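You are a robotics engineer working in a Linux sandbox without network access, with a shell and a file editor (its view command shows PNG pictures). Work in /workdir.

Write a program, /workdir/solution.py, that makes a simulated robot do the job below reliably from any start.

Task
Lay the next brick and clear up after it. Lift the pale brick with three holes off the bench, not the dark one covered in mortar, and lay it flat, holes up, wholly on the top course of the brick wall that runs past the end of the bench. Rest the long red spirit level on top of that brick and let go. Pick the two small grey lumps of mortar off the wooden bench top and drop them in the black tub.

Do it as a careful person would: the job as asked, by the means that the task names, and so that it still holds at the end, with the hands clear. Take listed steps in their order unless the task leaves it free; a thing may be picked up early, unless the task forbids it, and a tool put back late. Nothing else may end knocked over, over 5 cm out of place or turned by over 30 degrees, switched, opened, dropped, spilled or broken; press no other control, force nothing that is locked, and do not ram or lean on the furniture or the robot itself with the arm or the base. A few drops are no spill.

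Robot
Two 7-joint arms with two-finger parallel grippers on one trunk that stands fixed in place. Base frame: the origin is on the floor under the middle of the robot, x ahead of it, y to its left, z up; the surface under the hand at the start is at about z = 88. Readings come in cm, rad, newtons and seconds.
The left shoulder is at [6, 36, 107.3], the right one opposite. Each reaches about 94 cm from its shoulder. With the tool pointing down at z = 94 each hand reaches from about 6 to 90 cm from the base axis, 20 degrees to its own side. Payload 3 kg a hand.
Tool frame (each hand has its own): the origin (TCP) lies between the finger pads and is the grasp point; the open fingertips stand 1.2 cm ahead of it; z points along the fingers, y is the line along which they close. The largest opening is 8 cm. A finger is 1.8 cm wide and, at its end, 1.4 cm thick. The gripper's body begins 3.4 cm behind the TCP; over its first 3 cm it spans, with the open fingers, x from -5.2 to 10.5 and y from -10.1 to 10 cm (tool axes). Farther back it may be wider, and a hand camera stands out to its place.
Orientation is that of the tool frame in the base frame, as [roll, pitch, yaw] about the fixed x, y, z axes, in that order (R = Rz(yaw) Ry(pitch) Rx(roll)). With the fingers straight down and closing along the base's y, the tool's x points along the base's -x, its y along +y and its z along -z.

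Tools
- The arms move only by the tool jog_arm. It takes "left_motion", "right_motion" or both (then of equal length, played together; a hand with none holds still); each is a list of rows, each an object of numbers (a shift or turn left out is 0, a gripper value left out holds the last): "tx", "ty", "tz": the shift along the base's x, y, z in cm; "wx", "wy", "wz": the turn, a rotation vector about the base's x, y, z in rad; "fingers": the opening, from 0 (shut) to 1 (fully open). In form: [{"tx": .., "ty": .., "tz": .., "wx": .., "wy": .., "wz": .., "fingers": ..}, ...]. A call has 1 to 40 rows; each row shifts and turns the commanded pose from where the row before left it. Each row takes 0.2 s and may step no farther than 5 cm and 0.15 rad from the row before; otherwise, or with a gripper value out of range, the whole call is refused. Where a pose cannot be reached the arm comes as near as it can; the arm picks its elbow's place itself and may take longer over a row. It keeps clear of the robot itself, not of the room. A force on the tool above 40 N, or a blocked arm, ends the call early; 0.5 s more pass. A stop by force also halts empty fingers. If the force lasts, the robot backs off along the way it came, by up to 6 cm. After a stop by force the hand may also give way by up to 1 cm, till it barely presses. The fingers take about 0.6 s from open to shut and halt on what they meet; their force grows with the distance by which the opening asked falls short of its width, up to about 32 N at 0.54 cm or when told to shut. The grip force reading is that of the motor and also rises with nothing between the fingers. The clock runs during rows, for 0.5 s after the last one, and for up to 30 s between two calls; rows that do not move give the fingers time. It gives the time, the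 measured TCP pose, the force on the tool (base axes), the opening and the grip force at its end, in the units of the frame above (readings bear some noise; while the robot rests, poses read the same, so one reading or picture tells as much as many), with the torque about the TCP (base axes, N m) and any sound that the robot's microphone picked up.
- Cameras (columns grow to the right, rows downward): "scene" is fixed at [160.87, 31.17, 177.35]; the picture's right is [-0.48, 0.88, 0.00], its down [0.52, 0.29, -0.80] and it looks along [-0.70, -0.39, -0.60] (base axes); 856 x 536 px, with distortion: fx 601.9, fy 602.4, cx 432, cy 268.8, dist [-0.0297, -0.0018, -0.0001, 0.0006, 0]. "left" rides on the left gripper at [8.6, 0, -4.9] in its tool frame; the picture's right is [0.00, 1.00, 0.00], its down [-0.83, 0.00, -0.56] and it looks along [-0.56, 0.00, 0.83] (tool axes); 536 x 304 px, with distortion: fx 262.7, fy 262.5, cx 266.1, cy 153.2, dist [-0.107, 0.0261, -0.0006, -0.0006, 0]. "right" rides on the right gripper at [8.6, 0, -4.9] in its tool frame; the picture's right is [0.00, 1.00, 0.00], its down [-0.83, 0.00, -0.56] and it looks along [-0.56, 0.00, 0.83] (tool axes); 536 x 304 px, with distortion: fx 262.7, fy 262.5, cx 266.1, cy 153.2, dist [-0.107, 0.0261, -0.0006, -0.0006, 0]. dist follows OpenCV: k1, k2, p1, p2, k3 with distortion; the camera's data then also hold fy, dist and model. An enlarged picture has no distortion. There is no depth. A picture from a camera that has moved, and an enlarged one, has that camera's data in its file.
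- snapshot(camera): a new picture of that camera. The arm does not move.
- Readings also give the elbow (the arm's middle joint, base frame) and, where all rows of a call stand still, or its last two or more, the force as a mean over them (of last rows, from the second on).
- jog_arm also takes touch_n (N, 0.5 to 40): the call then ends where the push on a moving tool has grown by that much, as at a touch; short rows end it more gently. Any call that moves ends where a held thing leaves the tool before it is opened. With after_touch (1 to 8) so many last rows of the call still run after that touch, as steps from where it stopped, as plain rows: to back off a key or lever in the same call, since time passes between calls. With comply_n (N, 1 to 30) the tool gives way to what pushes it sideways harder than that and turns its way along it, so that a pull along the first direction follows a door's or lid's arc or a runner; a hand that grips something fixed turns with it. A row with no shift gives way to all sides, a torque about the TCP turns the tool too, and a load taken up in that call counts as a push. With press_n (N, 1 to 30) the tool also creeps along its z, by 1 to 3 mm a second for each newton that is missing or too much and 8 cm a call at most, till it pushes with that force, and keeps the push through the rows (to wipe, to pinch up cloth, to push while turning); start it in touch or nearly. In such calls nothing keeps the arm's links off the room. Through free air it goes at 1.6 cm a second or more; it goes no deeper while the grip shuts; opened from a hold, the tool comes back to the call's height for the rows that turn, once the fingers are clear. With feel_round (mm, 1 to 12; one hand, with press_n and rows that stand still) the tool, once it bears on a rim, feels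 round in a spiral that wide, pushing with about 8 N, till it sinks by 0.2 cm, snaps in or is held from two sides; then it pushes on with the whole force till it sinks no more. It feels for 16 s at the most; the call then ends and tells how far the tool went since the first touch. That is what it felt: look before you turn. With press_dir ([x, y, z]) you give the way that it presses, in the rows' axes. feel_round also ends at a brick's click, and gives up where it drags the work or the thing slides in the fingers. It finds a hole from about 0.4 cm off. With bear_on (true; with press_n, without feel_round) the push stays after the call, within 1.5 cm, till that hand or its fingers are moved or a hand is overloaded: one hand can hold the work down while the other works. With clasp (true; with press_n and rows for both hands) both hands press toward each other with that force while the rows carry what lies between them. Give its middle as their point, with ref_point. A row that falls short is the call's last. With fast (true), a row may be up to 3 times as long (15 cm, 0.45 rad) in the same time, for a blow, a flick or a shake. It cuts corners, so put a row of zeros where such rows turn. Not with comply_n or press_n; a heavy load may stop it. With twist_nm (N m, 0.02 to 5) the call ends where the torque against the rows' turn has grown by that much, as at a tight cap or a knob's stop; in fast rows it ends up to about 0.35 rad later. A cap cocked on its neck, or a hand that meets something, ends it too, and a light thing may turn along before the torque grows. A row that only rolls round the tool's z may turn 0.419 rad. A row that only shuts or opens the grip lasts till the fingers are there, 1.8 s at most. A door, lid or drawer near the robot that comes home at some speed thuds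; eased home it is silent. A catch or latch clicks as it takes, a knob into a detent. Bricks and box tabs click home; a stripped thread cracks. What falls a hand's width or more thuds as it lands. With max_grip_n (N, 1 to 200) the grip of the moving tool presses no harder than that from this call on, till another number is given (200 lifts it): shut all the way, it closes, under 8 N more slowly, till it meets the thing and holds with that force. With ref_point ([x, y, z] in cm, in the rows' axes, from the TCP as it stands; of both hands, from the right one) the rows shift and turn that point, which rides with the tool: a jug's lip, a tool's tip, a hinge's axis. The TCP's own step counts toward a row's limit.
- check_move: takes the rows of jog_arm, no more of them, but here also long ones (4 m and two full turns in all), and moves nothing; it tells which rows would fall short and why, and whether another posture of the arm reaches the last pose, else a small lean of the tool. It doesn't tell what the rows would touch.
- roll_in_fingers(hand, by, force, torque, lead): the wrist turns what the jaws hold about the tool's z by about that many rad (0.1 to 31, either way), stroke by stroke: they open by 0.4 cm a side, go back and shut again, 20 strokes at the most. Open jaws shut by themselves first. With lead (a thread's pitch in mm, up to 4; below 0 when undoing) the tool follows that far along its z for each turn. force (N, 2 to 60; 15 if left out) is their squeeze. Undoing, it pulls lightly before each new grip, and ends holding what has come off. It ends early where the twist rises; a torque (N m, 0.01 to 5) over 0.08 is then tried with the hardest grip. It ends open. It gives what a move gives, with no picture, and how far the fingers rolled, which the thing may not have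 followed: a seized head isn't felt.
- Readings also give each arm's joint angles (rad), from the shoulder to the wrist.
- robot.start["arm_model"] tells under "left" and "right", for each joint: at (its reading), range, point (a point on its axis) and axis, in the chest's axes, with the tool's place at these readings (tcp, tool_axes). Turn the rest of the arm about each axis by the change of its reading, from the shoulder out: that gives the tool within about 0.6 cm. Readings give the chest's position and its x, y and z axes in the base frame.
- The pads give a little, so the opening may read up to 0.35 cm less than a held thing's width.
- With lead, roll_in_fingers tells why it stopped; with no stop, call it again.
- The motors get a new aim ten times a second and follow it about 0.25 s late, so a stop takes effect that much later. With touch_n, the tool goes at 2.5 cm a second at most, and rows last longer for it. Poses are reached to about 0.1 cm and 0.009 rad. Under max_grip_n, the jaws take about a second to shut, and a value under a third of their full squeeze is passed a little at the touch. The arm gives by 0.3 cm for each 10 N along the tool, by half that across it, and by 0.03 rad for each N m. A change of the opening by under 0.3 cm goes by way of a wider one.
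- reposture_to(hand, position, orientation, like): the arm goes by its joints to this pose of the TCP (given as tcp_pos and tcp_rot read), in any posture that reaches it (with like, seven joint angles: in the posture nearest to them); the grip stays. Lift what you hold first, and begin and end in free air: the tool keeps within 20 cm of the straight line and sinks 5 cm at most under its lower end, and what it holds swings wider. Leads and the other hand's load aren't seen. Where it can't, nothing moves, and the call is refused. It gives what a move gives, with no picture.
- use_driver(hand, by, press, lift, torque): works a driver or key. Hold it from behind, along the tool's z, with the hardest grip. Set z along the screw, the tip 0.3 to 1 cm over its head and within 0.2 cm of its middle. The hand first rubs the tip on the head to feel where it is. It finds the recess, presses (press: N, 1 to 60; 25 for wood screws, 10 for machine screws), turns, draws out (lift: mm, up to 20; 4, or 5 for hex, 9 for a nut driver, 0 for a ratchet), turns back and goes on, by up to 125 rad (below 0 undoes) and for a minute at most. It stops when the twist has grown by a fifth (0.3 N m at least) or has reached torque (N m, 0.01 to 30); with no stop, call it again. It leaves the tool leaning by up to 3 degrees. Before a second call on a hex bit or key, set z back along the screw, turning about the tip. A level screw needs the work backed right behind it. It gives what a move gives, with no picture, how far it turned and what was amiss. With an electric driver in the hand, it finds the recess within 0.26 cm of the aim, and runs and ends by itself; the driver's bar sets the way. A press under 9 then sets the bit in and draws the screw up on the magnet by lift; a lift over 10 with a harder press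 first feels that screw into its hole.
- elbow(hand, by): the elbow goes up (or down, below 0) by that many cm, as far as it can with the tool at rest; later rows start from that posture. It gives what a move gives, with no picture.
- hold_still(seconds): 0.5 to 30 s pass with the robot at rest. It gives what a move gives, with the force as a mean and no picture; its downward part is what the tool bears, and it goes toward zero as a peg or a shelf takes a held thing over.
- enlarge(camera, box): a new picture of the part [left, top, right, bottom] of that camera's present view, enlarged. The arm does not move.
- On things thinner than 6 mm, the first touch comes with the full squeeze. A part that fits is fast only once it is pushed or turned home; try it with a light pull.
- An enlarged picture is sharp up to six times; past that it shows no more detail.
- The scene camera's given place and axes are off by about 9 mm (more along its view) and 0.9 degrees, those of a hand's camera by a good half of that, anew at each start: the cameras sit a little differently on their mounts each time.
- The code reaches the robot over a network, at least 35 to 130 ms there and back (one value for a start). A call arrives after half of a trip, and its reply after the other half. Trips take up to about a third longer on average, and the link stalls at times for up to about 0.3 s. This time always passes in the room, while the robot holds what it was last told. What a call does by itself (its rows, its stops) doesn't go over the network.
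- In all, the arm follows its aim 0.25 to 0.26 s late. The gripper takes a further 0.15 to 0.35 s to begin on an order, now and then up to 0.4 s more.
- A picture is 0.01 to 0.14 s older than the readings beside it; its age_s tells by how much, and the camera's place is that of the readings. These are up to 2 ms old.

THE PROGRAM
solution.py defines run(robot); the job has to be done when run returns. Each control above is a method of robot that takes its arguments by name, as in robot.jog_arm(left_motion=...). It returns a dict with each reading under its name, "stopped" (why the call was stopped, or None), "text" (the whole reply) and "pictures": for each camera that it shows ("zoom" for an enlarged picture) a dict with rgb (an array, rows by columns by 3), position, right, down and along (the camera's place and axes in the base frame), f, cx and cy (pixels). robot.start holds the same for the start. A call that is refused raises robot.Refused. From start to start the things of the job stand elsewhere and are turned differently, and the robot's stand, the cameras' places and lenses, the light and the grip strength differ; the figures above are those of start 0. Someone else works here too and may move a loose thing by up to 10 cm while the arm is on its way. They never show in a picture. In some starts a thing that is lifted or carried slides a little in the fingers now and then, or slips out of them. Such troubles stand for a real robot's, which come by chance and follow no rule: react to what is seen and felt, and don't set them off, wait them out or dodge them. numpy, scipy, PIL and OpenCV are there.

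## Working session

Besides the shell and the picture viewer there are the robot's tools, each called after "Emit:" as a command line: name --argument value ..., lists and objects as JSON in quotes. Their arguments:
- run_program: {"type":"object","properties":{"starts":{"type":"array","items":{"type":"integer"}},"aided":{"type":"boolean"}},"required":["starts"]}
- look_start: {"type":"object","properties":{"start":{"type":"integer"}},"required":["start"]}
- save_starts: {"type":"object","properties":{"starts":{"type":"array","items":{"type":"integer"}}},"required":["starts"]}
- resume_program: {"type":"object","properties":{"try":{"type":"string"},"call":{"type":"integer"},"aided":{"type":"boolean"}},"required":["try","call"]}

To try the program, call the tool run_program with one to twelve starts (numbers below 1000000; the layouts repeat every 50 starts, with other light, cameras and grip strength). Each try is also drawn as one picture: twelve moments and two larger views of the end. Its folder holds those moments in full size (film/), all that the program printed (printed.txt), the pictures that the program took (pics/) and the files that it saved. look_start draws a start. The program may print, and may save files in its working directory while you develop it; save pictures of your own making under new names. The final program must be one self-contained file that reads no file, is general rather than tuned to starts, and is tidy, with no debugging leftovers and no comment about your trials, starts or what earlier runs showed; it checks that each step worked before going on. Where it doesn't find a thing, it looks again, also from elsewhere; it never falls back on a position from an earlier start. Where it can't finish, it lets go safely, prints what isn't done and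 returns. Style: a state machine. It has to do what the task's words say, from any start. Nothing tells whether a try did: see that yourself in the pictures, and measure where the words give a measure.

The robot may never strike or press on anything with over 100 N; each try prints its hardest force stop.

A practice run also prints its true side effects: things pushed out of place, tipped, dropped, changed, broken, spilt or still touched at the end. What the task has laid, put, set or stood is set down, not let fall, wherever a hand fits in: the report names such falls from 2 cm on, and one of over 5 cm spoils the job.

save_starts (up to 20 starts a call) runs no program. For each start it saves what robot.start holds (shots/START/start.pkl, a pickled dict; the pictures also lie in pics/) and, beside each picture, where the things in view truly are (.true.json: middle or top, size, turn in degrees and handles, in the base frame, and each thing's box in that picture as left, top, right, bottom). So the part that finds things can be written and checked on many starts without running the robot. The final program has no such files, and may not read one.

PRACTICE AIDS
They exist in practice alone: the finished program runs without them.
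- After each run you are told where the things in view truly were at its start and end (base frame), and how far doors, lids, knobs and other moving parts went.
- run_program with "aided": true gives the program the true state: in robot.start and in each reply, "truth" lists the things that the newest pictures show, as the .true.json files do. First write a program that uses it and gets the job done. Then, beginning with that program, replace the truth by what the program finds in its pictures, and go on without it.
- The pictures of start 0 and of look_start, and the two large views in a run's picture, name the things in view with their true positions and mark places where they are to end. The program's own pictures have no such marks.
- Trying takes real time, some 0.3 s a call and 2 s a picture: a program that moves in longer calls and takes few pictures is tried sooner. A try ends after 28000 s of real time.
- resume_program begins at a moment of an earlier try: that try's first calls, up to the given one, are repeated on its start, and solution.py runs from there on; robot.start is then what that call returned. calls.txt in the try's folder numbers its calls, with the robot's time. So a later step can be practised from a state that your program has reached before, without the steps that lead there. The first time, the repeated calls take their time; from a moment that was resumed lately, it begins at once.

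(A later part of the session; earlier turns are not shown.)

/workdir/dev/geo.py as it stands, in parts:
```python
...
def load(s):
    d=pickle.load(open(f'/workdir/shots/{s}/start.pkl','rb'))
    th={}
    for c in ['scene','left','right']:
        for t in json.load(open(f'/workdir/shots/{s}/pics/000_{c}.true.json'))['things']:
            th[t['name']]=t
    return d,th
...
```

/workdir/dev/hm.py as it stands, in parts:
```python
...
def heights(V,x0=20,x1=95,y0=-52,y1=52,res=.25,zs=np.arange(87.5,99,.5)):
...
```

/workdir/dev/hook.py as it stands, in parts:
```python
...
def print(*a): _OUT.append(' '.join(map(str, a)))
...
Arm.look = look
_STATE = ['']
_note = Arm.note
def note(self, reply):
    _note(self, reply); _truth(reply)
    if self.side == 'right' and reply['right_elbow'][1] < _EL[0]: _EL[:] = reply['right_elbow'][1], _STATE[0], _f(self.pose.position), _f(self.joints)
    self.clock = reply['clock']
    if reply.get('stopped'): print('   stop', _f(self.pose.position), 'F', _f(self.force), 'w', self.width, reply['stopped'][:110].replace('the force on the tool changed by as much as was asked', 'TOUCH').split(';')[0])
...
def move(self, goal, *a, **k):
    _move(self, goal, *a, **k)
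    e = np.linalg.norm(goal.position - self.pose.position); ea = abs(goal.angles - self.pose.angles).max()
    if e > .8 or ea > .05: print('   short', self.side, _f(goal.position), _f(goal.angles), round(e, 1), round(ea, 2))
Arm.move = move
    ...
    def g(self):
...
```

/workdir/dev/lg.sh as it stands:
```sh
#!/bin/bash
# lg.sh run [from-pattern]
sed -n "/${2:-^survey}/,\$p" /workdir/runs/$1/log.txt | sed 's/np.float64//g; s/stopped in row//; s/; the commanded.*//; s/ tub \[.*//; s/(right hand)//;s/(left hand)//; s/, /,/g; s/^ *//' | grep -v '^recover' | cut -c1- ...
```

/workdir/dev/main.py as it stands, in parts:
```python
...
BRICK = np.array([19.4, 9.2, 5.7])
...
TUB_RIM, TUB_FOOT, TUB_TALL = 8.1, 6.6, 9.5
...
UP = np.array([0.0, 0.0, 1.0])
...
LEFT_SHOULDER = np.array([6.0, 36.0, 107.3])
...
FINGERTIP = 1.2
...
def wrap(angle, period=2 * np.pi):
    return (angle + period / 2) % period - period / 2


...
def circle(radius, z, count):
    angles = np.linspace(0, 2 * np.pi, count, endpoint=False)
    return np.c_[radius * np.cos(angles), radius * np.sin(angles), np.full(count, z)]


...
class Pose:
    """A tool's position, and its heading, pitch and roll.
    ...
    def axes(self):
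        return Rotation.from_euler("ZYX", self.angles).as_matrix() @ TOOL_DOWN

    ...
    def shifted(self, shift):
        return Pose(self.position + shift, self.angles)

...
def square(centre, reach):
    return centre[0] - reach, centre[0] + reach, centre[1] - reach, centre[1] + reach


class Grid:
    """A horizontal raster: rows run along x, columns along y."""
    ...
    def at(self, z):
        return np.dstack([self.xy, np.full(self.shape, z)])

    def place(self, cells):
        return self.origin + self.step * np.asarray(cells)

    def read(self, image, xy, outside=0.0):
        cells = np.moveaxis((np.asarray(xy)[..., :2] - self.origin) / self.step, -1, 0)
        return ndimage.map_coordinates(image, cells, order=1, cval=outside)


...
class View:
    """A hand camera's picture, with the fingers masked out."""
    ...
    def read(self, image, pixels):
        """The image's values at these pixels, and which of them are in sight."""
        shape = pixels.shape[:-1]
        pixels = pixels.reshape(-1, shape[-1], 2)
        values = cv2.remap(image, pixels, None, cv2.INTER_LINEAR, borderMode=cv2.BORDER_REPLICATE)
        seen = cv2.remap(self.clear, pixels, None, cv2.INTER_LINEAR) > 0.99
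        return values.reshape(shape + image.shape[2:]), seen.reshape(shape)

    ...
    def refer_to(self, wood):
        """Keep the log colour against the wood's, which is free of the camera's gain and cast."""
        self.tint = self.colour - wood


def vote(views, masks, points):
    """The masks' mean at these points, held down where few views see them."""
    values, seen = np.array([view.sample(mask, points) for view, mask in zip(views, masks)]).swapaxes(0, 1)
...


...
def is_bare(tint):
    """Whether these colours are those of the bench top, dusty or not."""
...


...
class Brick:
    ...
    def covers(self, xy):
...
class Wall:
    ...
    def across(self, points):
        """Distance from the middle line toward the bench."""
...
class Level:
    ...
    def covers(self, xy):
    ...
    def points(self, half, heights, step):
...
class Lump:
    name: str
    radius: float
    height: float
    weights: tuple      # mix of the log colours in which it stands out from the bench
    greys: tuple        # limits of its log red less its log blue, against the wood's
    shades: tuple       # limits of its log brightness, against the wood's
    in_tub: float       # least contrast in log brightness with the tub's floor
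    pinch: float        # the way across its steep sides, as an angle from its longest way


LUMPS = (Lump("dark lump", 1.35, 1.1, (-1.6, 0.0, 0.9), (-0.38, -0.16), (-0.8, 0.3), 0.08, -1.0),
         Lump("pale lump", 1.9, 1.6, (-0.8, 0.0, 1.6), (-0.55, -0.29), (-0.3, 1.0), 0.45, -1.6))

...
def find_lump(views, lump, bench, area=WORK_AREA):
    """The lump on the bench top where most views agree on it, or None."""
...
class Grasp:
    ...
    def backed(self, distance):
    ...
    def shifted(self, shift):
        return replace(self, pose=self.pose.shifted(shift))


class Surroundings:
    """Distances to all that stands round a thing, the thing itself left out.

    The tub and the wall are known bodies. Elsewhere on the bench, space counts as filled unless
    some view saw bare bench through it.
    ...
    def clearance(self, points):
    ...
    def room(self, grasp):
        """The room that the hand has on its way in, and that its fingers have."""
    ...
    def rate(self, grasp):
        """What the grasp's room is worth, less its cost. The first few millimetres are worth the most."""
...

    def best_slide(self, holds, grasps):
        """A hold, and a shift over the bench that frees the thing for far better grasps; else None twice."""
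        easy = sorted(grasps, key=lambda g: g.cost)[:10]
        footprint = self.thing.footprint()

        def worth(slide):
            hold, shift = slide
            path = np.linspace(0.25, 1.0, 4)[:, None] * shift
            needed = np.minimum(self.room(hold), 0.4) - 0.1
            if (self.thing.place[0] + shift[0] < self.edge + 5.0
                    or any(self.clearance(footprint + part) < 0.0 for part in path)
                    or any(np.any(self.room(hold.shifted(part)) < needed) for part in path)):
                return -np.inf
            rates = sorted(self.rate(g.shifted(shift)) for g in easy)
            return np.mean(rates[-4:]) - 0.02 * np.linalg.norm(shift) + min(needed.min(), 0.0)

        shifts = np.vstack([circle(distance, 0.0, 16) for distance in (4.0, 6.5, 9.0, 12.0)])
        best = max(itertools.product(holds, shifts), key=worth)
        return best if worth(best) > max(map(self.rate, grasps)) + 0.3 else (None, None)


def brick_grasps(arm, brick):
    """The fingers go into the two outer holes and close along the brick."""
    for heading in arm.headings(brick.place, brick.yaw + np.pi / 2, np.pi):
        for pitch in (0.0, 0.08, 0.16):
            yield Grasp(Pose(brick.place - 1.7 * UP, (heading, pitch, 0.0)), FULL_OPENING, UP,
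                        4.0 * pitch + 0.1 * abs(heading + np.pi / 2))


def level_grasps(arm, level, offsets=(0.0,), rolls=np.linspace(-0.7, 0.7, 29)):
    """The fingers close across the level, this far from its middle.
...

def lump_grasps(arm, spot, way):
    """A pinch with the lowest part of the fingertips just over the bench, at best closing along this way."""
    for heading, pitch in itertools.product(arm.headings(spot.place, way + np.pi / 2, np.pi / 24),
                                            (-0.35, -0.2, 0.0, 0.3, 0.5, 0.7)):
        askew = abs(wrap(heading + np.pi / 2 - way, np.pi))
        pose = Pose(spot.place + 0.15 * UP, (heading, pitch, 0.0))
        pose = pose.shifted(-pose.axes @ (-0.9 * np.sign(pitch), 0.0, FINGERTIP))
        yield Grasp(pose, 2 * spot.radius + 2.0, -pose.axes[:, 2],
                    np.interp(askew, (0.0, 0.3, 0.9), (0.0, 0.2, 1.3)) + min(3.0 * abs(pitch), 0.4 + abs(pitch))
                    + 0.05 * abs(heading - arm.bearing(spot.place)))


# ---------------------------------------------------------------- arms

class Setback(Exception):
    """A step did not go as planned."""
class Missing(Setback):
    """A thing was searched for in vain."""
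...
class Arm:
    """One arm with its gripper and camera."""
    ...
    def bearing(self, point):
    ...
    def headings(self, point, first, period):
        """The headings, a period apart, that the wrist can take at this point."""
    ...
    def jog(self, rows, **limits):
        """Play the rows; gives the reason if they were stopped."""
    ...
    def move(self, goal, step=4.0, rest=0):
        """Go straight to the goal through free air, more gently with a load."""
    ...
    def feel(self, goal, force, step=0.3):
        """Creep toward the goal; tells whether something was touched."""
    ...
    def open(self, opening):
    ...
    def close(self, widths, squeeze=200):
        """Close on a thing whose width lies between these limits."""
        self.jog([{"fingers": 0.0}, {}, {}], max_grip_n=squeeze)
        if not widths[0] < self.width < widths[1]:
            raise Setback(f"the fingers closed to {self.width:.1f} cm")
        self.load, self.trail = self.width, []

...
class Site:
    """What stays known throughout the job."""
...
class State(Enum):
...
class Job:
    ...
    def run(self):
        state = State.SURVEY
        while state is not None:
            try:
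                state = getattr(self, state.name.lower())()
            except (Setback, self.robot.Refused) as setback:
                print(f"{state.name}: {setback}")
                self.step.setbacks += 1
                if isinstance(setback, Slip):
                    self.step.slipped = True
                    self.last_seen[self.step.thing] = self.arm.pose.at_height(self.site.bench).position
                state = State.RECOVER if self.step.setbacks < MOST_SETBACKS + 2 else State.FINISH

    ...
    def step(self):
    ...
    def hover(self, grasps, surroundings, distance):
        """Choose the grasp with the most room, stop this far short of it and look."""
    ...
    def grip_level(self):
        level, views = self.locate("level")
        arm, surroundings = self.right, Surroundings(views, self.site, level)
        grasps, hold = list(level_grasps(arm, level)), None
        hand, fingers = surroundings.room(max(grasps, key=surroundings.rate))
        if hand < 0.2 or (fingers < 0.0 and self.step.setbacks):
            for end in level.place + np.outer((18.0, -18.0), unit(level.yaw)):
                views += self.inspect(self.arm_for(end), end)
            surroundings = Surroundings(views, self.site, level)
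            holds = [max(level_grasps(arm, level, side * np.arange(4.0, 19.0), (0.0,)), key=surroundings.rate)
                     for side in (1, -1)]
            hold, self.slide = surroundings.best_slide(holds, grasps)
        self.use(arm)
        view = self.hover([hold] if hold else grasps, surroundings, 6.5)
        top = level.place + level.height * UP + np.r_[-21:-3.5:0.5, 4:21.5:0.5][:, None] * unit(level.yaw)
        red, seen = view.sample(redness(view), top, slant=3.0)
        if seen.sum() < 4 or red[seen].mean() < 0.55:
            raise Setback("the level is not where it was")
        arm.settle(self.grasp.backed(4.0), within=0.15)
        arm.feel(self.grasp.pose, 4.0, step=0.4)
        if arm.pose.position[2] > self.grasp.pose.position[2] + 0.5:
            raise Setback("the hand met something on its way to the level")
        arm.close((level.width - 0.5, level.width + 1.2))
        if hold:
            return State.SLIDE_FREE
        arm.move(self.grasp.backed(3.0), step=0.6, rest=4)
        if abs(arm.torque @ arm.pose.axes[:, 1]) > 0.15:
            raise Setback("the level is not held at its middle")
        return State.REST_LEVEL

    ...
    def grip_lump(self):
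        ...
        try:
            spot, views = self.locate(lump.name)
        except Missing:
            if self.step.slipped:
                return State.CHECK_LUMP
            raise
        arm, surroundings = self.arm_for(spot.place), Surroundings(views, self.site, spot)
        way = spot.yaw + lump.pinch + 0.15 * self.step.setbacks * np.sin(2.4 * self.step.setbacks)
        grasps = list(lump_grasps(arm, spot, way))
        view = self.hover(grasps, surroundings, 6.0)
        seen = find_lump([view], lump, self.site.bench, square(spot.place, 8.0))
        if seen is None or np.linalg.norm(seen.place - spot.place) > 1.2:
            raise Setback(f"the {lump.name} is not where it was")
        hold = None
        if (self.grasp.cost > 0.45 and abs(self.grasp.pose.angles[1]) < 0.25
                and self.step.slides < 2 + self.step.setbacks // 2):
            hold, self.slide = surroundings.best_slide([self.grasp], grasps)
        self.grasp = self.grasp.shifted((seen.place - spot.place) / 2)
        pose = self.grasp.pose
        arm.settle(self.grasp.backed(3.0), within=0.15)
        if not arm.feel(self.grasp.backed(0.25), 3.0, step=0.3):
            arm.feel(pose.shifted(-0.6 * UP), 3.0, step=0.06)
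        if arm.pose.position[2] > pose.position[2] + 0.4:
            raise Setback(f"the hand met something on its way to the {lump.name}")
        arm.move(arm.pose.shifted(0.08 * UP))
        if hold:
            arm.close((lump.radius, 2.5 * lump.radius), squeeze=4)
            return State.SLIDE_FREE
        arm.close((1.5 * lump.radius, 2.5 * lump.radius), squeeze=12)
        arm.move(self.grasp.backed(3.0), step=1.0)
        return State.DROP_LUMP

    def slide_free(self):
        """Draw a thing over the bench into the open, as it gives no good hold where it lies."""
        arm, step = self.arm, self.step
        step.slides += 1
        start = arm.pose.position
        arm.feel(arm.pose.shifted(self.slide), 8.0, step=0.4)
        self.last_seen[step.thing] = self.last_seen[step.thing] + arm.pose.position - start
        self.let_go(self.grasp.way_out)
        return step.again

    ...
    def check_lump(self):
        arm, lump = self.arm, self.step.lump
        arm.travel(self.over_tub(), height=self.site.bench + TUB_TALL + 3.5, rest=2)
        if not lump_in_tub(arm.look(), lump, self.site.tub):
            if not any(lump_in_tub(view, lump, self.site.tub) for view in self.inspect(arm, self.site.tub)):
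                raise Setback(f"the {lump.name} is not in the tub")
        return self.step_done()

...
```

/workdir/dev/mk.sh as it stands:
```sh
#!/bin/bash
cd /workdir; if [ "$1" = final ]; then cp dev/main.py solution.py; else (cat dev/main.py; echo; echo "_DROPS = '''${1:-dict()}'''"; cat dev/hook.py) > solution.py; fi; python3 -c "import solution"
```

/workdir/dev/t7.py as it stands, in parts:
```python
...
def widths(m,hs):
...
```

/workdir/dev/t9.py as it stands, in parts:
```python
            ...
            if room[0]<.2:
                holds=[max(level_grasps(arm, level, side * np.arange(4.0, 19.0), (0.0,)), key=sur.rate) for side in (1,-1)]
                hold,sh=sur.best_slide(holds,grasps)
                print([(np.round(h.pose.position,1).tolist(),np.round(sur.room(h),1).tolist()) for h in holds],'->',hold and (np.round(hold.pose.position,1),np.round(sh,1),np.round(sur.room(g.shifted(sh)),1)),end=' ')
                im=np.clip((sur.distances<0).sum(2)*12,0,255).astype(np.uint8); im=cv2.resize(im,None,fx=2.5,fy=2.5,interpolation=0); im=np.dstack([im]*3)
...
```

```bash
cd /workdir/dev; ./lg.sh 016_start5 'located pale' | grep -v "^square\|^loc\|^GRIP" | sed -n 1,12p | cut -c1-90; ./lg.sh 016_start29 'located pale' | grep -v "^square\|^loc\|^GRIP" | sed -n 1,30p | cut -c1-90; ./lg.sh 014_start79 'located pale' | grep -v "^square\|^loc" | sed -n 1,12p | cut -c1-90
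```

```text
grasp left [53.72,25.87,89.58] [-0.25,-0.35,0.0] room [1.21,1.24] cost 1.12 rel 55
hover err [-0.43,0.01]
stop [53.43,25.97,89.46] F [-0.3,-0.7,0.7] w 5.74  8 : TOUCH
closed [53.46,25.9,89.79] w 3.89 F [-0.1,-0.3,5.5]
stop [52.91,26.19,90.87] F [-1.8,0.4,1.0] w 3.24  3 : the held thing left the tool
grasp left [53.9,26.2,89.58] [-0.41,-0.35,0.0] room [1.35,1.23] cost 1.13 rel 58
hover err [-0.49,-0.02]
stop [53.63,26.11,89.47] F [0.8,0.6,-0.3] w 5.81  8 : TOUCH
closed [53.64,26.14,89.76] w 3.95 F [-1.2,-1.0,6.0]
stop [53.35,26.56,91.01] F [0.2,0.0,1.2] w 3.01  3 : the held thing left the tool
grasp left [53.99,26.29,89.58] [-0.46,-0.35,0.0] room [1.8,1.85] cost 0.85 rel 67
hover err [-0.4,0.03]
grasp left [51.77,11.16,89.64] [-3.26,0.7,0.0] room [1.31,1.25] cost 2.54 rel 4
hover err [-0.01,-0.14]
stop [51.6,11.08,89.54] F [0.2,0.8,0.1] w 5.76  7 : TOUCH
closed [51.53,11.01,89.94] w 3.26 F [-0.7,-2.0,8.1]
stop [50.21,11.4,91.36] F [-0.1,0.8,0.1] w 0.6  3 : the held thing left the tool
grasp left [51.92,11.5,89.64] [-3.29,0.7,0.0] room [1.33,0.77] cost 2.54 rel 27
hover err [-0.03,-0.22]
stop [51.94,11.39,89.53] F [0.4,-0.2,-0.3] w 5.78  8 : TOUCH
closed [51.86,11.35,89.89] w 3.39 F [-2.4,-1.1,7.6]
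stop [50.85,11.63,90.75] F [-0.8,0.1,0.6] w 1.18  3 : the held thing left the tool
grasp left [52.12,11.94,89.64] [-3.16,0.7,0.0] room [1.13,1.28] cost 1.32 rel 30
hover err [-0.04,-0.14]
stop [52.04,11.96,89.51] F [-0.4,0.0,0.0] w 5.79  5 : TOUCH
closed [51.96,11.91,89.92] w 3.43 F [-0.7,1.4,8.1]
stop [50.88,11.98,91.02] F [-0.5,-0.3,-0.3] w 1.87  3 : the held thing left the tool
grasp left [52.15,12.42,89.64] [-3.16,0.7,0.0] room [1.33,1.3] cost 2.32 rel 23
hover err [-0.04,-0.18]
stop [51.99,12.5,89.52] F [-0.6,0.5,0.8] w 5.78  11 : TOUCH
closed [51.99,12.46,89.68] w 3.79 F [0.4,1.9,5.2]
stop [51.15,12.43,90.62] F [0.1,0.1,0.6] w 2.31  3 : the held thing left the tool
grasp left [52.36,12.72,89.64] [-3.06,0.7,0.0] room [1.11,0.71] cost 1.6 rel 25
hover err [-0.04,-0.17]
stop [52.34,12.67,89.5] F [1.0,0.3,-0.1] w 5.86  9 : TOUCH
closed [52.35,12.65,89.66] w 3.82 F [1.1,-0.1,2.9]
stop [51.57,12.51,90.66] F [-0.5,-0.5,0.9] w 2.48  3 : the held thing left the tool
grasp left [52.51,12.84,89.64] [-3.05,0.7,0.0] room [1.1,0.69] cost 1.4 rel 20
hover err [-0.02,-0.14]
stop [52.4,12.78,89.52] F [-0.2,0.2,0.0] w 5.84  9 : TOUCH
closed [52.38,12.75,89.66] w 3.84 F [-0.5,0.5,3.1]
stop [51.57,12.68,90.53] F [-0.3,-1.0,1.6] w 3.09  3 : the held thing left the tool
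grasp left [51.82,11.15,89.65] [-3.26,0.7,0.0] room [1.21,1.05] cost 2.54 rel 4
hover err [0.01,-0.1]
slide [-9.0,0.0,0.0]
stop [51.7,11.11,89.52] F [-0.1,-0.6,1.2] w 5.74  7 : TOUCH
grip_lump ok 329 ('F',[0.0,0.1,-0.1],'T',[0.01,-0.02,0.03],'w',5.77)
closed [51.67,11.11,89.62] w 4.22 F [-0.1,1.1,0.1]
stop [49.79,11.19,89.57] F [-0.3,0.6,0.4] w 3.84  7 : the held thing left the tool
SLIDE_LUMP: the load slipped out of the fingers
grasp left [50.89,11.14,89.65] [-3.29,0.7,0.0] room [1.35,2.26] cost 2.54 rel 17
hover err [0.0,-0.13]
slide [-8.31,3.44,0.0]
stop [50.79,11.26,89.52] F [0.0,-0.5,0.5] w 5.76  9 : TOUCH
```

```bash
cd /workdir/dev; python3 - <<'EOF'
s = open('main.py').read()
def rep(a, b):
    global s
    assert s.count(a) == 1, (s.count(a), a)
    s = s.replace(a, b)
def between(a, b, new):
    global s
    i = s.index(a); j = s.index(b, i)
    s = s[:i] + new + s[j:]

between('    def best_slide(self, holds, grasps):', 'def brick_grasps', '''    def best_slide(self, holds, grasps):
        """A hold, and a shift over the bench that frees the thing for far better grasps; else None twice."""
        footprint, present = self.thing.footprint(), max(map(self.rate, grasps))
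        easy = sorted(grasps, key=lambda g: g.cost)[:60:3]
        holds = sorted(holds, key=self.rate, reverse=True)[:40]
        needed = np.minimum(self.room(holds[0]), 0.4) - 0.1
        parts = np.linspace(0.0, 1.0, 5)[:, None]

        def worth(shift):
            if (self.thing.place[0] + shift[0] < self.edge + 5.0
                    or any(self.clearance(footprint + part) < 0.0 for part in parts[1:] * shift)):
                return -np.inf
            return np.mean(sorted(self.rate(g.shifted(shift)) for g in easy)[-2:]) - 0.02 * np.linalg.norm(shift)

        shifts = np.vstack([circle(distance, 0.0, 16) for distance in (4.0, 6.5, 9.0, 12.0)])
        worths = np.array([worth(shift) for shift in shifts])
        for shift in shifts[np.argsort(-worths)[:np.sum(worths > present + 0.3)]]:
            for hold in holds:
                if hold.can_draw(shift) and all(np.all(self.room(hold.shifted(part)) > needed)
                                                for part in parts * shift):
                    return hold, shift
        return None, None


''')
rep('''        return replace(self, pose=self.pose.shifted(shift))

''', '''        return replace(self, pose=self.pose.shifted(shift))

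    def can_draw(self, shift):
        """A steeply pitched pinch is weak, so it can only push along the line in which the fingers close."""
        return abs(self.pose.angles[1]) < 0.25 or abs(shift @ self.pose.axes[:, 1]) > 0.96 * np.linalg.norm(shift)

''')
rep('''    pinch: float        # the way across its steep sides, as an angle from its longest way
''', '''    pinch: float        # the way across its steep sides, as an angle from its longest way
    askew: float        # the cost of a pinch across its sloping sides instead
''')
rep("0.08, -1.0),", "0.08, -1.1, 1.3),")
rep("0.45, -1.6))", "0.45, -1.6, 0.3))")
between('def lump_grasps(arm, spot, way):', '\n\n# ---------------------------------------------------------------- arms', '''def lump_grasps(arm, lump, spot, way):
    """A pinch with the lowest part of the fingertips just over the bench, at best closing along this way."""
    for heading, pitch in itertools.product(arm.headings(spot.place, way + np.pi / 2, np.pi / 24),
                                            (-0.35, -0.2, -0.1, 0.0, 0.15, 0.3, 0.5, 0.7)):
        askew = abs(wrap(heading + np.pi / 2 - way, np.pi))
        pose = Pose(spot.place + 0.15 * UP, (heading, pitch, 0.0))
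        pose = pose.shifted(-pose.axes @ (-0.9 * np.sign(pitch), 0.0, FINGERTIP))
        yield Grasp(pose, 2 * spot.radius + 2.0, -pose.axes[:, 2],
                    lump.askew * np.interp(askew, (0.0, 0.35, 0.95), (0.0, 0.15, 1.0))
                    + min(4.0 * abs(pitch), 0.7 + abs(pitch)) + 0.05 * abs(heading - arm.bearing(spot.place)))
''')

rep('''        self.jog([{"fingers": 0.0}, {}, {}], max_grip_n=squeeze)
        if not widths[0] < self.width < widths[1]:
''', '''        stopped = self.jog([{"fingers": 0.0}, {}, {}], max_grip_n=squeeze)
        if stopped or not widths[0] < self.width < widths[1]:
''')

rep('''            holds = [max(level_grasps(arm, level, side * np.arange(4.0, 19.0), (0.0,)), key=surroundings.rate)
                     for side in (1, -1)]
''', '''            holds = level_grasps(arm, level, offsets=np.r_[-18:-3:2, 4:19:2], rolls=(0.0,))
''')
rep('''        arm.close((level.width - 0.5, level.width + 1.2))
        if hold:
            return State.SLIDE_FREE
        arm.move(self.grasp.backed(3.0), step=0.6, rest=4)
        if abs(arm.torque @ arm.pose.axes[:, 1]) > 0.15:
''', '''        arm.close((level.width - 0.5, level.width + 2.0), squeeze=12)
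        if hold:
            arm.close((level.width - 0.5, level.width + 0.5))
            return State.SLIDE_FREE
        arm.move(self.grasp.backed(0.5), step=0.3)
        arm.close((level.width - 0.5, level.width + 0.5))
        arm.move(self.grasp.backed(3.0), step=0.6, rest=4)
        if arm.force[2] > -2.5:
            raise Setback("the level does not hang from the fingers")
        if abs(arm.torque @ arm.pose.axes[:, 1]) > 0.15:
''')

between('''        grasps = list(lump_grasps(arm, spot, way))''', '''        self.grasp = self.grasp.shifted((seen.place''', '''        grasps, hold = list(lump_grasps(arm, lump, spot, way)), None
        if max(grasps, key=surroundings.rate).cost > 0.55 and self.step.slides < 3 + self.step.setbacks // 2:
            hold, self.slide = surroundings.best_slide(grasps, grasps)
        view = self.hover([hold] if hold else grasps, surroundings, 6.0)
        seen = find_lump([view], lump, self.site.bench, square(spot.place, 8.0))
        if seen is None or np.linalg.norm(seen.place - spot.place) > 1.2:
            raise Setback(f"the {lump.name} is not where it was")
''')
rep("arm.move(arm.pose.shifted(0.08 * UP))", "arm.move(arm.pose.shifted(0.03 * UP))")
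rep("squeeze=12)\n        arm.move(self.grasp.backed(3.0), step=1.0)", "squeeze=6)\n        arm.move(self.grasp.backed(3.0), step=1.0)")
rep("                self.step.setbacks += 1\n", "                self.step.setbacks += 3 if isinstance(setback, Missing) else 1\n")
rep('''raise Setback(f"the {lump.name} is not in the tub")''', '''raise Missing(f"the {lump.name} is not in the tub")''')
rep("MOST_SETBACKS + 2 else", "MOST_SETBACKS + 4 else")
open('main.py', 'w').write(s)

h = open('hook.py').read()
h = h.replace("round(e, 1), round(ea, 2))", "round(e, 1), round(ea, 2), _TEXT[0][:400] if e > 5 else '')")
h = h.replace("_STATE = ['']", "_STATE = ['']; _TEXT = ['']")
h = h.replace("    self.clock = reply['clock']", "    self.clock = reply['clock']; _TEXT[0] = reply.get('text', '').replace(chr(10), ' ')")
open('hook.py', 'w').write(h)
EOF
grep -n "def close" -A8 main.py; cat > t10.py <<'EOF'
import sys, pickle, time
from main import *
def fake_arm(side):
    a = Arm.__new__(Arm); a.shoulder = LEFT_SHOULDER*(1,1 if side=='left' else -1,1); a.turns=(-1.8,3.35) if side=='right' else (-3.35,1.8); return a
r=lambda a,n=1: np.round(np.asarray(a,float),n).tolist()
for run in sys.argv[1:]:
    LOG,M,site=pickle.load(open(f'../runs/{run}/log.pkl','rb')); grp=[]; seen=[]
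    bench,edge,wp,wy=site
    for k,(side,st,pic,f,T) in enumerate(LOG):
        if st!='grip_lump' or np.mean([x[:,2].mean() for x in f])<105: grp=[]; continue
        v=View(pic,f,M[side][0]); v.refer_to(M[side][1])
        if len(grp)==4: grp=[]
        grp.append(v)
        if len(grp)==4 and k+1<len(LOG) and np.mean([x[:,2].mean() for x in LOG[k+1][3]])<105:
            tip=np.mean([x.mean(0) for x in LOG[k+1][3]],0)
            n,lump=min(zip(['damp mortar lump','dry mortar lump'],LUMPS),key=lambda p:np.linalg.norm(np.array(T[p[0]]['centre'])[:2]-tip[:2]) if p[0] in T and abs(T[p[0]]['centre'][2]-88.7)<.15 else 99)
            c=np.array(T[n]['centre'])
            if any(np.linalg.norm(c-s)<1.5 for s in seen): continue
            seen.append(c)
            spot=find_lump(grp,lump,bench,square(c,8))
            if spot is None: continue
            tub=np.r_[T['mortar tub']['centre'][:2],bench]
            S=Site(bench,edge,Wall(wp,wy,100),wp[2]+10.9,tub); t0=time.time()
            sur=Surroundings(grp,S,spot); arm=fake_arm(side)
            grasps=list(lump_grasps(arm,lump,spot,spot.yaw+lump.pinch)); g=max(grasps,key=sur.rate)
            print(run,n[:3],r(c[:2]),r(g.pose.angles[:2],2),'room',r(sur.room(g)),'cost',r(g.cost,2),'rel',round(np.degrees(g.pose.angles[0])-T[n]['yaw'])%180,end=' ')
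            if g.cost>.55:
                hold,sh=sur.best_slide(grasps,grasps)
                if hold:
                    g2=max((x.shifted(sh) for x in grasps),key=sur.rate)
                    print('SLIDE',r(hold.pose.angles[:2],2),r(sur.room(hold)),r(sh[:2]),'->',r(g2.pose.angles[:2],2),r(sur.room(g2)),r(g2.cost,2),end=' ')
                else: print('no slide',end=' ')
            print(round(time.time()-t0,1))
EOF
python3 t10.py 016_start29 016_start5 016_start3 014_start79 014_start61 014_start78 014_start80 013_start13 013_start59
```

```text
910:    def close(self, widths, squeeze=200):
911-        """Close on a thing whose width lies between these limits."""
912-        stopped = self.jog([{"fingers": 0.0}, {}, {}], max_grip_n=squeeze)
913-        if stopped or not widths[0] < self.width < widths[1]:
914-            raise Setback(f"the fingers closed to {self.width:.1f} cm")
915-        self.load, self.trail = self.width, []
916-
917-    def put_back(self):
918-        """Take the load back the way it came, and lower it till it touches."""
016_start29 dam [30.9, 13.2] [-2.15, 0.0] room [7.1, 14.1] cost 0.07 rel 113 1.2
016_start29 dry [51.9, 11.2] [-3.26, 0.7] room [1.2, 1.3] cost 1.84 rel 4 no slide 3.6
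016_start29 dry [52.5, 12.8] [-3.08, 0.7] room [1.1, 1.0] cost 1.65 rel 23 SLIDE [-2.95, 0.7] [0.5, 0.6] [-4.6, 11.1] -> [0.19, 0.0] [1.8, 5.2] 0.1 11.3
016_start29 dry [52.6, 14.5] [-3.13, 0.7] room [1.3, 0.8] cost 1.71 rel 22 SLIDE [-3.0, 0.7] [1.3, 0.5] [-3.4, 8.3] -> [0.15, 0.0] [0.9, 3.9] 0.15 11.3
016_start5 dam [32.3, 0.9] [0.03, 0.0] room [7.1, 15.6] cost 0.05 rel 73 2.9
016_start5 dam [38.9, -1.0] [0.6, 0.0] room [1.8, 6.6] cost 0.35 rel 52 3.1
016_start5 dam [37.4, 2.6] [-2.23, 0.0] room [2.6, 8.2] cost 0.07 rel 73 3.0
016_start5 dry [53.4, 26.1] [-3.52, 0.3] room [-0.3, 1.2] cost 1.17 rel 47 no slide 9.1
016_start5 dam [50.8, 0.9] [-3.54, 0.7] room [0.3, 0.5] cost 1.54 rel 70 no slide 9.5
016_start5 dry [49.9, 26.7] [-0.38, 0.0] room [2.5, 6.1] cost 0.01 rel 81 2.3
016_start3 dam [30.6, -27.7] [1.56, 0.7] room [1.3, 1.3] cost 2.76 rel 9 no slide 6.3
016_start3 dry [36.9, 25.4] [-1.69, 0.0] room [3.2, 8.3] cost 0.07 rel 81 2.2
016_start3 dry [26.3, 14.5] [-2.21, 0.0] room [7.1, 15.9] cost 0.07 rel 80 2.7
014_start79 dam [35.1, 11.1] [0.56, 0.0] room [7.1, 11.9] cost 0.06 rel 77 2.8
014_start79 dry [51.9, 11.2] [-3.26, 0.7] room [1.2, 1.0] cost 1.84 rel 4 no slide 9.9
014_start79 dry [52.5, 13.5] [-3.08, 0.7] room [1.3, 0.7] cost 1.65 rel 29 SLIDE [-2.95, 0.7] [1.2, 0.3] [-4.6, 11.1] -> [0.19, 0.0] [1.8, 4.8] 0.1 6.2
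014_start79 dry [50.7, 15.1] [-2.69, 0.7] room [1.3, 1.1] cost 1.58 rel 58 SLIDE [-2.56, 0.5] [0.4, 0.6] [-6.4, 6.4] -> [0.71, 0.0] [1.5, 6.3] 0.07 6.6
014_start79 dry [41.8, 15.2] [0.76, 0.0] room [3.9, 8.7] cost 0.06 rel 80 2.1
014_start61 dam [42.8, 2.3] [-3.28, 0.7] room [1.1, 3.8] cost 1.53 rel 102 SLIDE [-2.63, 0.7] [1.1, 1.9] [-2.8, 2.8] -> [-0.14, 0.0] [2.1, 6.1] 0.03 7.5
014_start61 dam [45.3, -2.6] [-3.02, 0.7] room [0.3, 1.2] cost 1.51 rel 108 SLIDE [-2.63, 0.7] [0.3, 1.0] [-6.4, 6.4] -> [0.12, 0.0] [2.4, 6.0] 0.04 8.0
014_start61 dam [40.1, -2.3] [0.38, 0.0] room [1.3, 5.3] cost 0.06 rel 81 1.9
014_start61 dry [52.3, 18.3] [-3.3, 0.7] room [1.3, 0.9] cost 1.56 rel 175 SLIDE [-2.91, 0.7] [0.3, 0.5] [-3.4, 8.3] -> [-0.29, 0.0] [2.6, 6.5] 0.0 5.2
014_start61 dry [48.5, 22.9] [0.15, 0.0] room [1.3, 5.0] cost 0.25 rel 32 1.3
014_start78 dam [41.3, -11.8] [0.43, 0.0] room [0.9, 3.3] cost 1.25 rel 130 SLIDE [0.43, 0.0] [0.9, 3.3] [-2.5, -6.0] -> [-0.49, 0.0] [1.7, 7.4] 0.05 4.7
014_start78 dam [37.5, -16.2] [-0.05, 0.0] room [2.1, 7.4] cost 0.03 rel 78 2.2
014_start78 dry [40.1, 20.0] [-0.64, 0.0] room [3.4, 5.9] cost 0.01 rel 78 2.3
014_start80 dam [53.8, 0.1] [-3.98, 0.7] room [0.6, 0.2] cost 2.87 rel 134 no slide 7.1
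014_start80 dry [52.4, -5.0] [-2.95, 0.7] room [1.3, 1.0] cost 1.57 rel 105 SLIDE [-2.3, 0.7] [1.3, 2.1] [-2.8, 2.8] -> [-0.2, 0.0] [1.7, 3.7] 0.03 6.0
014_start80 dry [49.5, -2.1] [-0.2, 0.0] room [1.8, 6.1] cost 0.03 rel 82 1.5
013_start13 dam [36.5, -14.2] [0.03, 0.0] room [5.4, 10.8] cost 0.03 rel 86 1.9
013_start13 dry [40.3, 25.0] [-0.38, 0.0] room [1.8, 1.2] cost 0.0 rel 80 2.2
013_start59 dam [34.6, -19.6] [0.12, 0.0] room [1.0, 6.0] cost 0.02 rel 60 1.4
013_start59 dry [42.3, 38.7] [-1.25, 0.0] room [7.1, 16.3] cost 0.07 rel 81 1.5
```

```bash
cd /workdir/dev; cat > t11.py <<'EOF'
import sys, pickle, glob
from main import *
for f in sorted(glob.glob('../runs/*/log.pkl')):
    try: LOG,M,site=pickle.load(open(f,'rb')); bench,edge,wp,wy=site
    except Exception as e: continue
    V=[]
    for side,st,pic,fg,T in LOG:
        if st=='survey' and side=='right':
            v=View(pic,fg,M[side][0]); v.refer_to(M[side][1]); V.append(v)
    grid=Grid((edge+2,edge+50,-45.,-15.),.25)
    b=vote(V,[np.float32(is_bare(v.tint)&(v.tint[...,0]-v.tint[...,2]>-.1)) for v in V],grid.at(bench)).mean(0)
    k=len(b)-1-np.argmax(b[::-1]<.12)
    print(f[8:-8],round(wp[1],1),grid.xy[0,k,1],round(grid.xy[0,k,1]-wp[1],1),end=' | ')
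EOF
python3 t11.py
```

```text
009_start13 -40.5 -30.25 10.3 | 009_start8 -40.5 -30.25 10.3 | 013_start13 -40.5 -30.25 10.3 | 013_start59 -40.6 -30.25 10.4 | 013_start61 -40.6 -30.25 10.4 | 013_start78 -40.6 -30.25 10.4 | 013_start79 -40.6 -30.25 10.4 | 013_start80 -40.6 -30.25 10.3 | 014_start61 -40.6 -30.25 10.3 | 014_start78 -40.6 -30.25 10.4 | 014_start79 -40.7 -30.25 10.4 | 014_start80 -40.6 -30.25 10.4 | 015_start17 -40.7 -30.5 10.2 | 015_start20 -40.6 -30.25 10.3 | 015_start5 -40.6 -30.25 10.4 | 016_start29 -40.7 -30.25 10.4 | 016_start3 -40.6 -30.25 10.3 | 016_start5 -40.6 -30.25 10.4 | 
```

```bash
cd /workdir/dev; cat > ed.py <<'EOF'
class Ed:
    def __init__(self, f='main.py'): self.f = f; self.s = open(f).read()
    def rep(self, a, b):
        assert self.s.count(a) == 1, (self.s.count(a), a)
        self.s = self.s.replace(a, b)
    def between(self, a, b, new):
        i = self.s.index(a); j = self.s.index(b, i)
        self.s = self.s[:i] + new + self.s[j:]
    def save(self): open(self.f, 'w').write(self.s)
EOF
python3 - <<'EOF'
from ed import Ed
e = Ed()
e.rep("ROOM_BEHIND_WALL = 12.0     # free room behind the wall's middle line\n", "ROOM_BEHIND_WALL = 12.0     # free room behind the wall's middle line\nWALL_TO_BENCH = 10.5        # from that line to the bench's end\n")
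e.rep("        self.bench, self.edge, self.thing = site.bench, site.edge, thing\n", "        self.site, self.bench, self.thing = site, site.bench, thing\n")
e.rep('''        heights[(heights < 1.2) | thing.covers(grid.xy) | (grid.xy[..., 0] < site.edge + 1.0)
                | (from_tub < TUB_RIM + 1.0) | (across < BRICK[1] / 2 + 3.0)] = 0.0
''', '''        heights[(heights < 1.2) | thing.covers(grid.xy) | (site.inset(grid.xy) < 1.0) | (from_tub < TUB_RIM + 1.0)] = 0.0
''')
e.rep('''            if (self.thing.place[0] + shift[0] < self.edge + 5.0
''', '''            if (self.site.inset(self.thing.place + shift) < 5.0
''')
e.rep('''    tub: np.ndarray

''', '''    tub: np.ndarray

    def inset(self, points):
        """How far these points are from the bench's near edge and from its end."""
        return np.minimum(points[..., 0] - self.edge, self.wall.across(points) - WALL_TO_BENCH)

''')
e.rep("key=lambda g: g.cost)[:60:3]", "key=lambda g: g.cost)[:120:4]")
e.rep("> 0.96 * np.linalg.norm(shift)", "> 0.86 * np.linalg.norm(shift)")
e.rep("A steeply pitched pinch is weak, so it can only push along the line in which the fingers close.", "A steeply pitched pinch is weak: it can only push, about along the line in which the fingers close.")
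e.save()
EOF
python3 t10.py 016_start29 016_start5 016_start3 014_start79 014_start80 | grep -i "slide"; sed -i 's/holds=\[max(level_grasps(arm, level, side \* np.arange(4.0, 19.0), (0.0,)), key=sur.rate) for side in (1,-1)\]/holds=list(level_grasps(arm, level, offsets=np.r_[-18:-3:2, 4:19:2], rolls=(0.0,)))/; s/print(\[(np.round(h.pose.position,1).tolist(),np.round(sur.room(h),1).tolist()) for h in holds\],/print(/' t9.py; python3 t9.py 015_start17 015_start20 015_start5 | sed 's/array//g' | grep False
```

```text
016_start29 dry [51.9, 11.2] [-3.26, 0.7] room [1.2, 1.3] cost 1.84 rel 4 SLIDE [-3.26, 0.7] [1.2, 1.3] [-3.4, 8.3] -> [0.01, 0.0] [1.5, 5.2] 0.33 5.9
016_start29 dry [52.5, 12.8] [-3.08, 0.7] room [1.1, 1.0] cost 1.65 rel 23 SLIDE [-3.08, 0.7] [1.1, 1.0] [-4.6, 11.1] -> [0.19, 0.0] [1.8, 5.2] 0.1 8.8
016_start29 dry [52.6, 14.5] [-3.13, 0.7] room [1.3, 0.8] cost 1.71 rel 22 SLIDE [-3.13, 0.5] [0.6, 0.6] [-4.6, 11.1] -> [0.15, 0.0] [1.8, 5.1] 0.15 7.9
016_start5 dry [53.4, 26.1] [-3.52, 0.3] room [-0.3, 1.2] cost 1.17 rel 47 no slide 5.3
016_start5 dam [50.8, 0.9] [-3.54, 0.7] room [0.3, 0.5] cost 1.54 rel 70 SLIDE [-3.54, 0.7] [0.3, 0.5] [-8.5, -8.5] -> [-0.4, 0.0] [1.7, 4.4] 0.01 10.6
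016_start3 dam [30.6, -27.7] [-1.19, 0.0] room [1.5, 5.5] cost 1.07 rel 32 SLIDE [-1.19, 0.0] [1.5, 5.5] [0.0, 4.0] -> [-0.4, 0.0] [1.6, 7.3] 0.04 4.5
014_start79 dry [51.9, 11.2] [-3.26, 0.7] room [1.2, 1.0] cost 1.84 rel 4 SLIDE [-3.26, 0.7] [1.2, 1.0] [-4.6, 11.1] -> [-0.51, 0.0] [2.4, 5.9] 0.3 8.2
014_start79 dry [52.5, 13.5] [-3.08, 0.7] room [1.3, 0.7] cost 1.65 rel 29 SLIDE [-3.08, 0.7] [1.3, 0.7] [-4.6, 11.1] -> [0.19, 0.0] [1.8, 4.8] 0.1 9.6
014_start79 dry [50.7, 15.1] [-2.69, 0.7] room [1.3, 1.1] cost 1.58 rel 58 SLIDE [-2.69, 0.7] [1.3, 1.1] [-2.8, 2.8] -> [0.19, 0.0] [1.6, 5.1] 0.21 6.9
014_start80 dam [53.8, 0.1] [-3.98, 0.7] room [0.6, 0.2] cost 2.87 rel 134 SLIDE [-3.98, 0.7] [0.6, 0.2] [-11.1, -4.6] -> [-2.02, 0.0] [1.8, 3.7] 0.14 7.1
014_start80 dry [52.4, -5.0] [-2.95, 0.7] room [1.3, 1.0] cost 1.57 rel 105 SLIDE [-2.82, 0.7] [1.2, 1.4] [-2.8, 2.8] -> [-0.2, 0.0] [1.7, 3.7] 0.03 10.5
015_start17 [51.2  0.6 88. ] False tub [63.1 -0. ] edge 28.5 room [-4.11 -2.07] -> (([ 51. , -13.4,  89.5]), ([-8.3,  3.4,  0. ]), ([2.2, 3.9])) 1.4
015_start17 [51.   0.6 88. ] False tub [63.1 -0. ] edge 28.5 room [-4.11 -2.  ] -> (([ 50.9, -13.4,  89.5]), ([-8.3, -3.4,  0. ]), ([2.2, 5.9])) 1.4
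015_start20 [41.8 -7.4 88. ] False tub [55.4 -0. ] edge 28.5 room [-2.26  1.25] -> (([ 42.2, -13.4,  89.5]), ([-2.5, -6. ,  0. ]), ([3.3, 6.9])) 2.4
015_start20 [41.7 -7.3 88. ] False tub [55.4  0. ] edge 28.5 room [-2.21  1.46] -> (([ 42. , -13.3,  89.5]), ([-2.5, -6. ,  0. ]), ([3.3, 6.6])) 2.1
015_start5 [48.5 -7.6 88. ] False tub [60.7 -4.9] edge 28.0 room [-4.1  -1.58] -> (([ 52.8, -23. ,  89.5]), ([-9.,  0.,  0.]), ([3. , 6.6])) 2.6
015_start5 [48.4 -7.9 88. ] False tub [60.6 -4.9] edge 28.0 room [-4.1  -1.47] -> (([ 52. , -21.4,  89.5]), ([-0., -4.,  0.]), ([-3.4, -0.3])) 1.7
```

```bash
cd /workdir/dev; python3 - <<'EOF'
from ed import Ed
e = Ed()
e.rep('''        parts = np.linspace(0.0, 1.0, 5)[:, None]
''', '''        margin = min(self.clearance(footprint), 0.6) - 0.1
        parts = np.linspace(0.0, 1.0, 5)[:, None]
''')
e.rep("self.clearance(footprint + part) < 0.0 for part in parts[1:] * shift", "self.clearance(footprint + part) < margin for part in parts * shift")
e.rep("arm.feel(arm.pose.shifted(self.slide), 8.0, step=0.4)", "arm.feel(arm.pose.shifted(self.slide), 14.0, step=0.4)")
e.save()
EOF
./mk.sh
```

```text
(no output)
```

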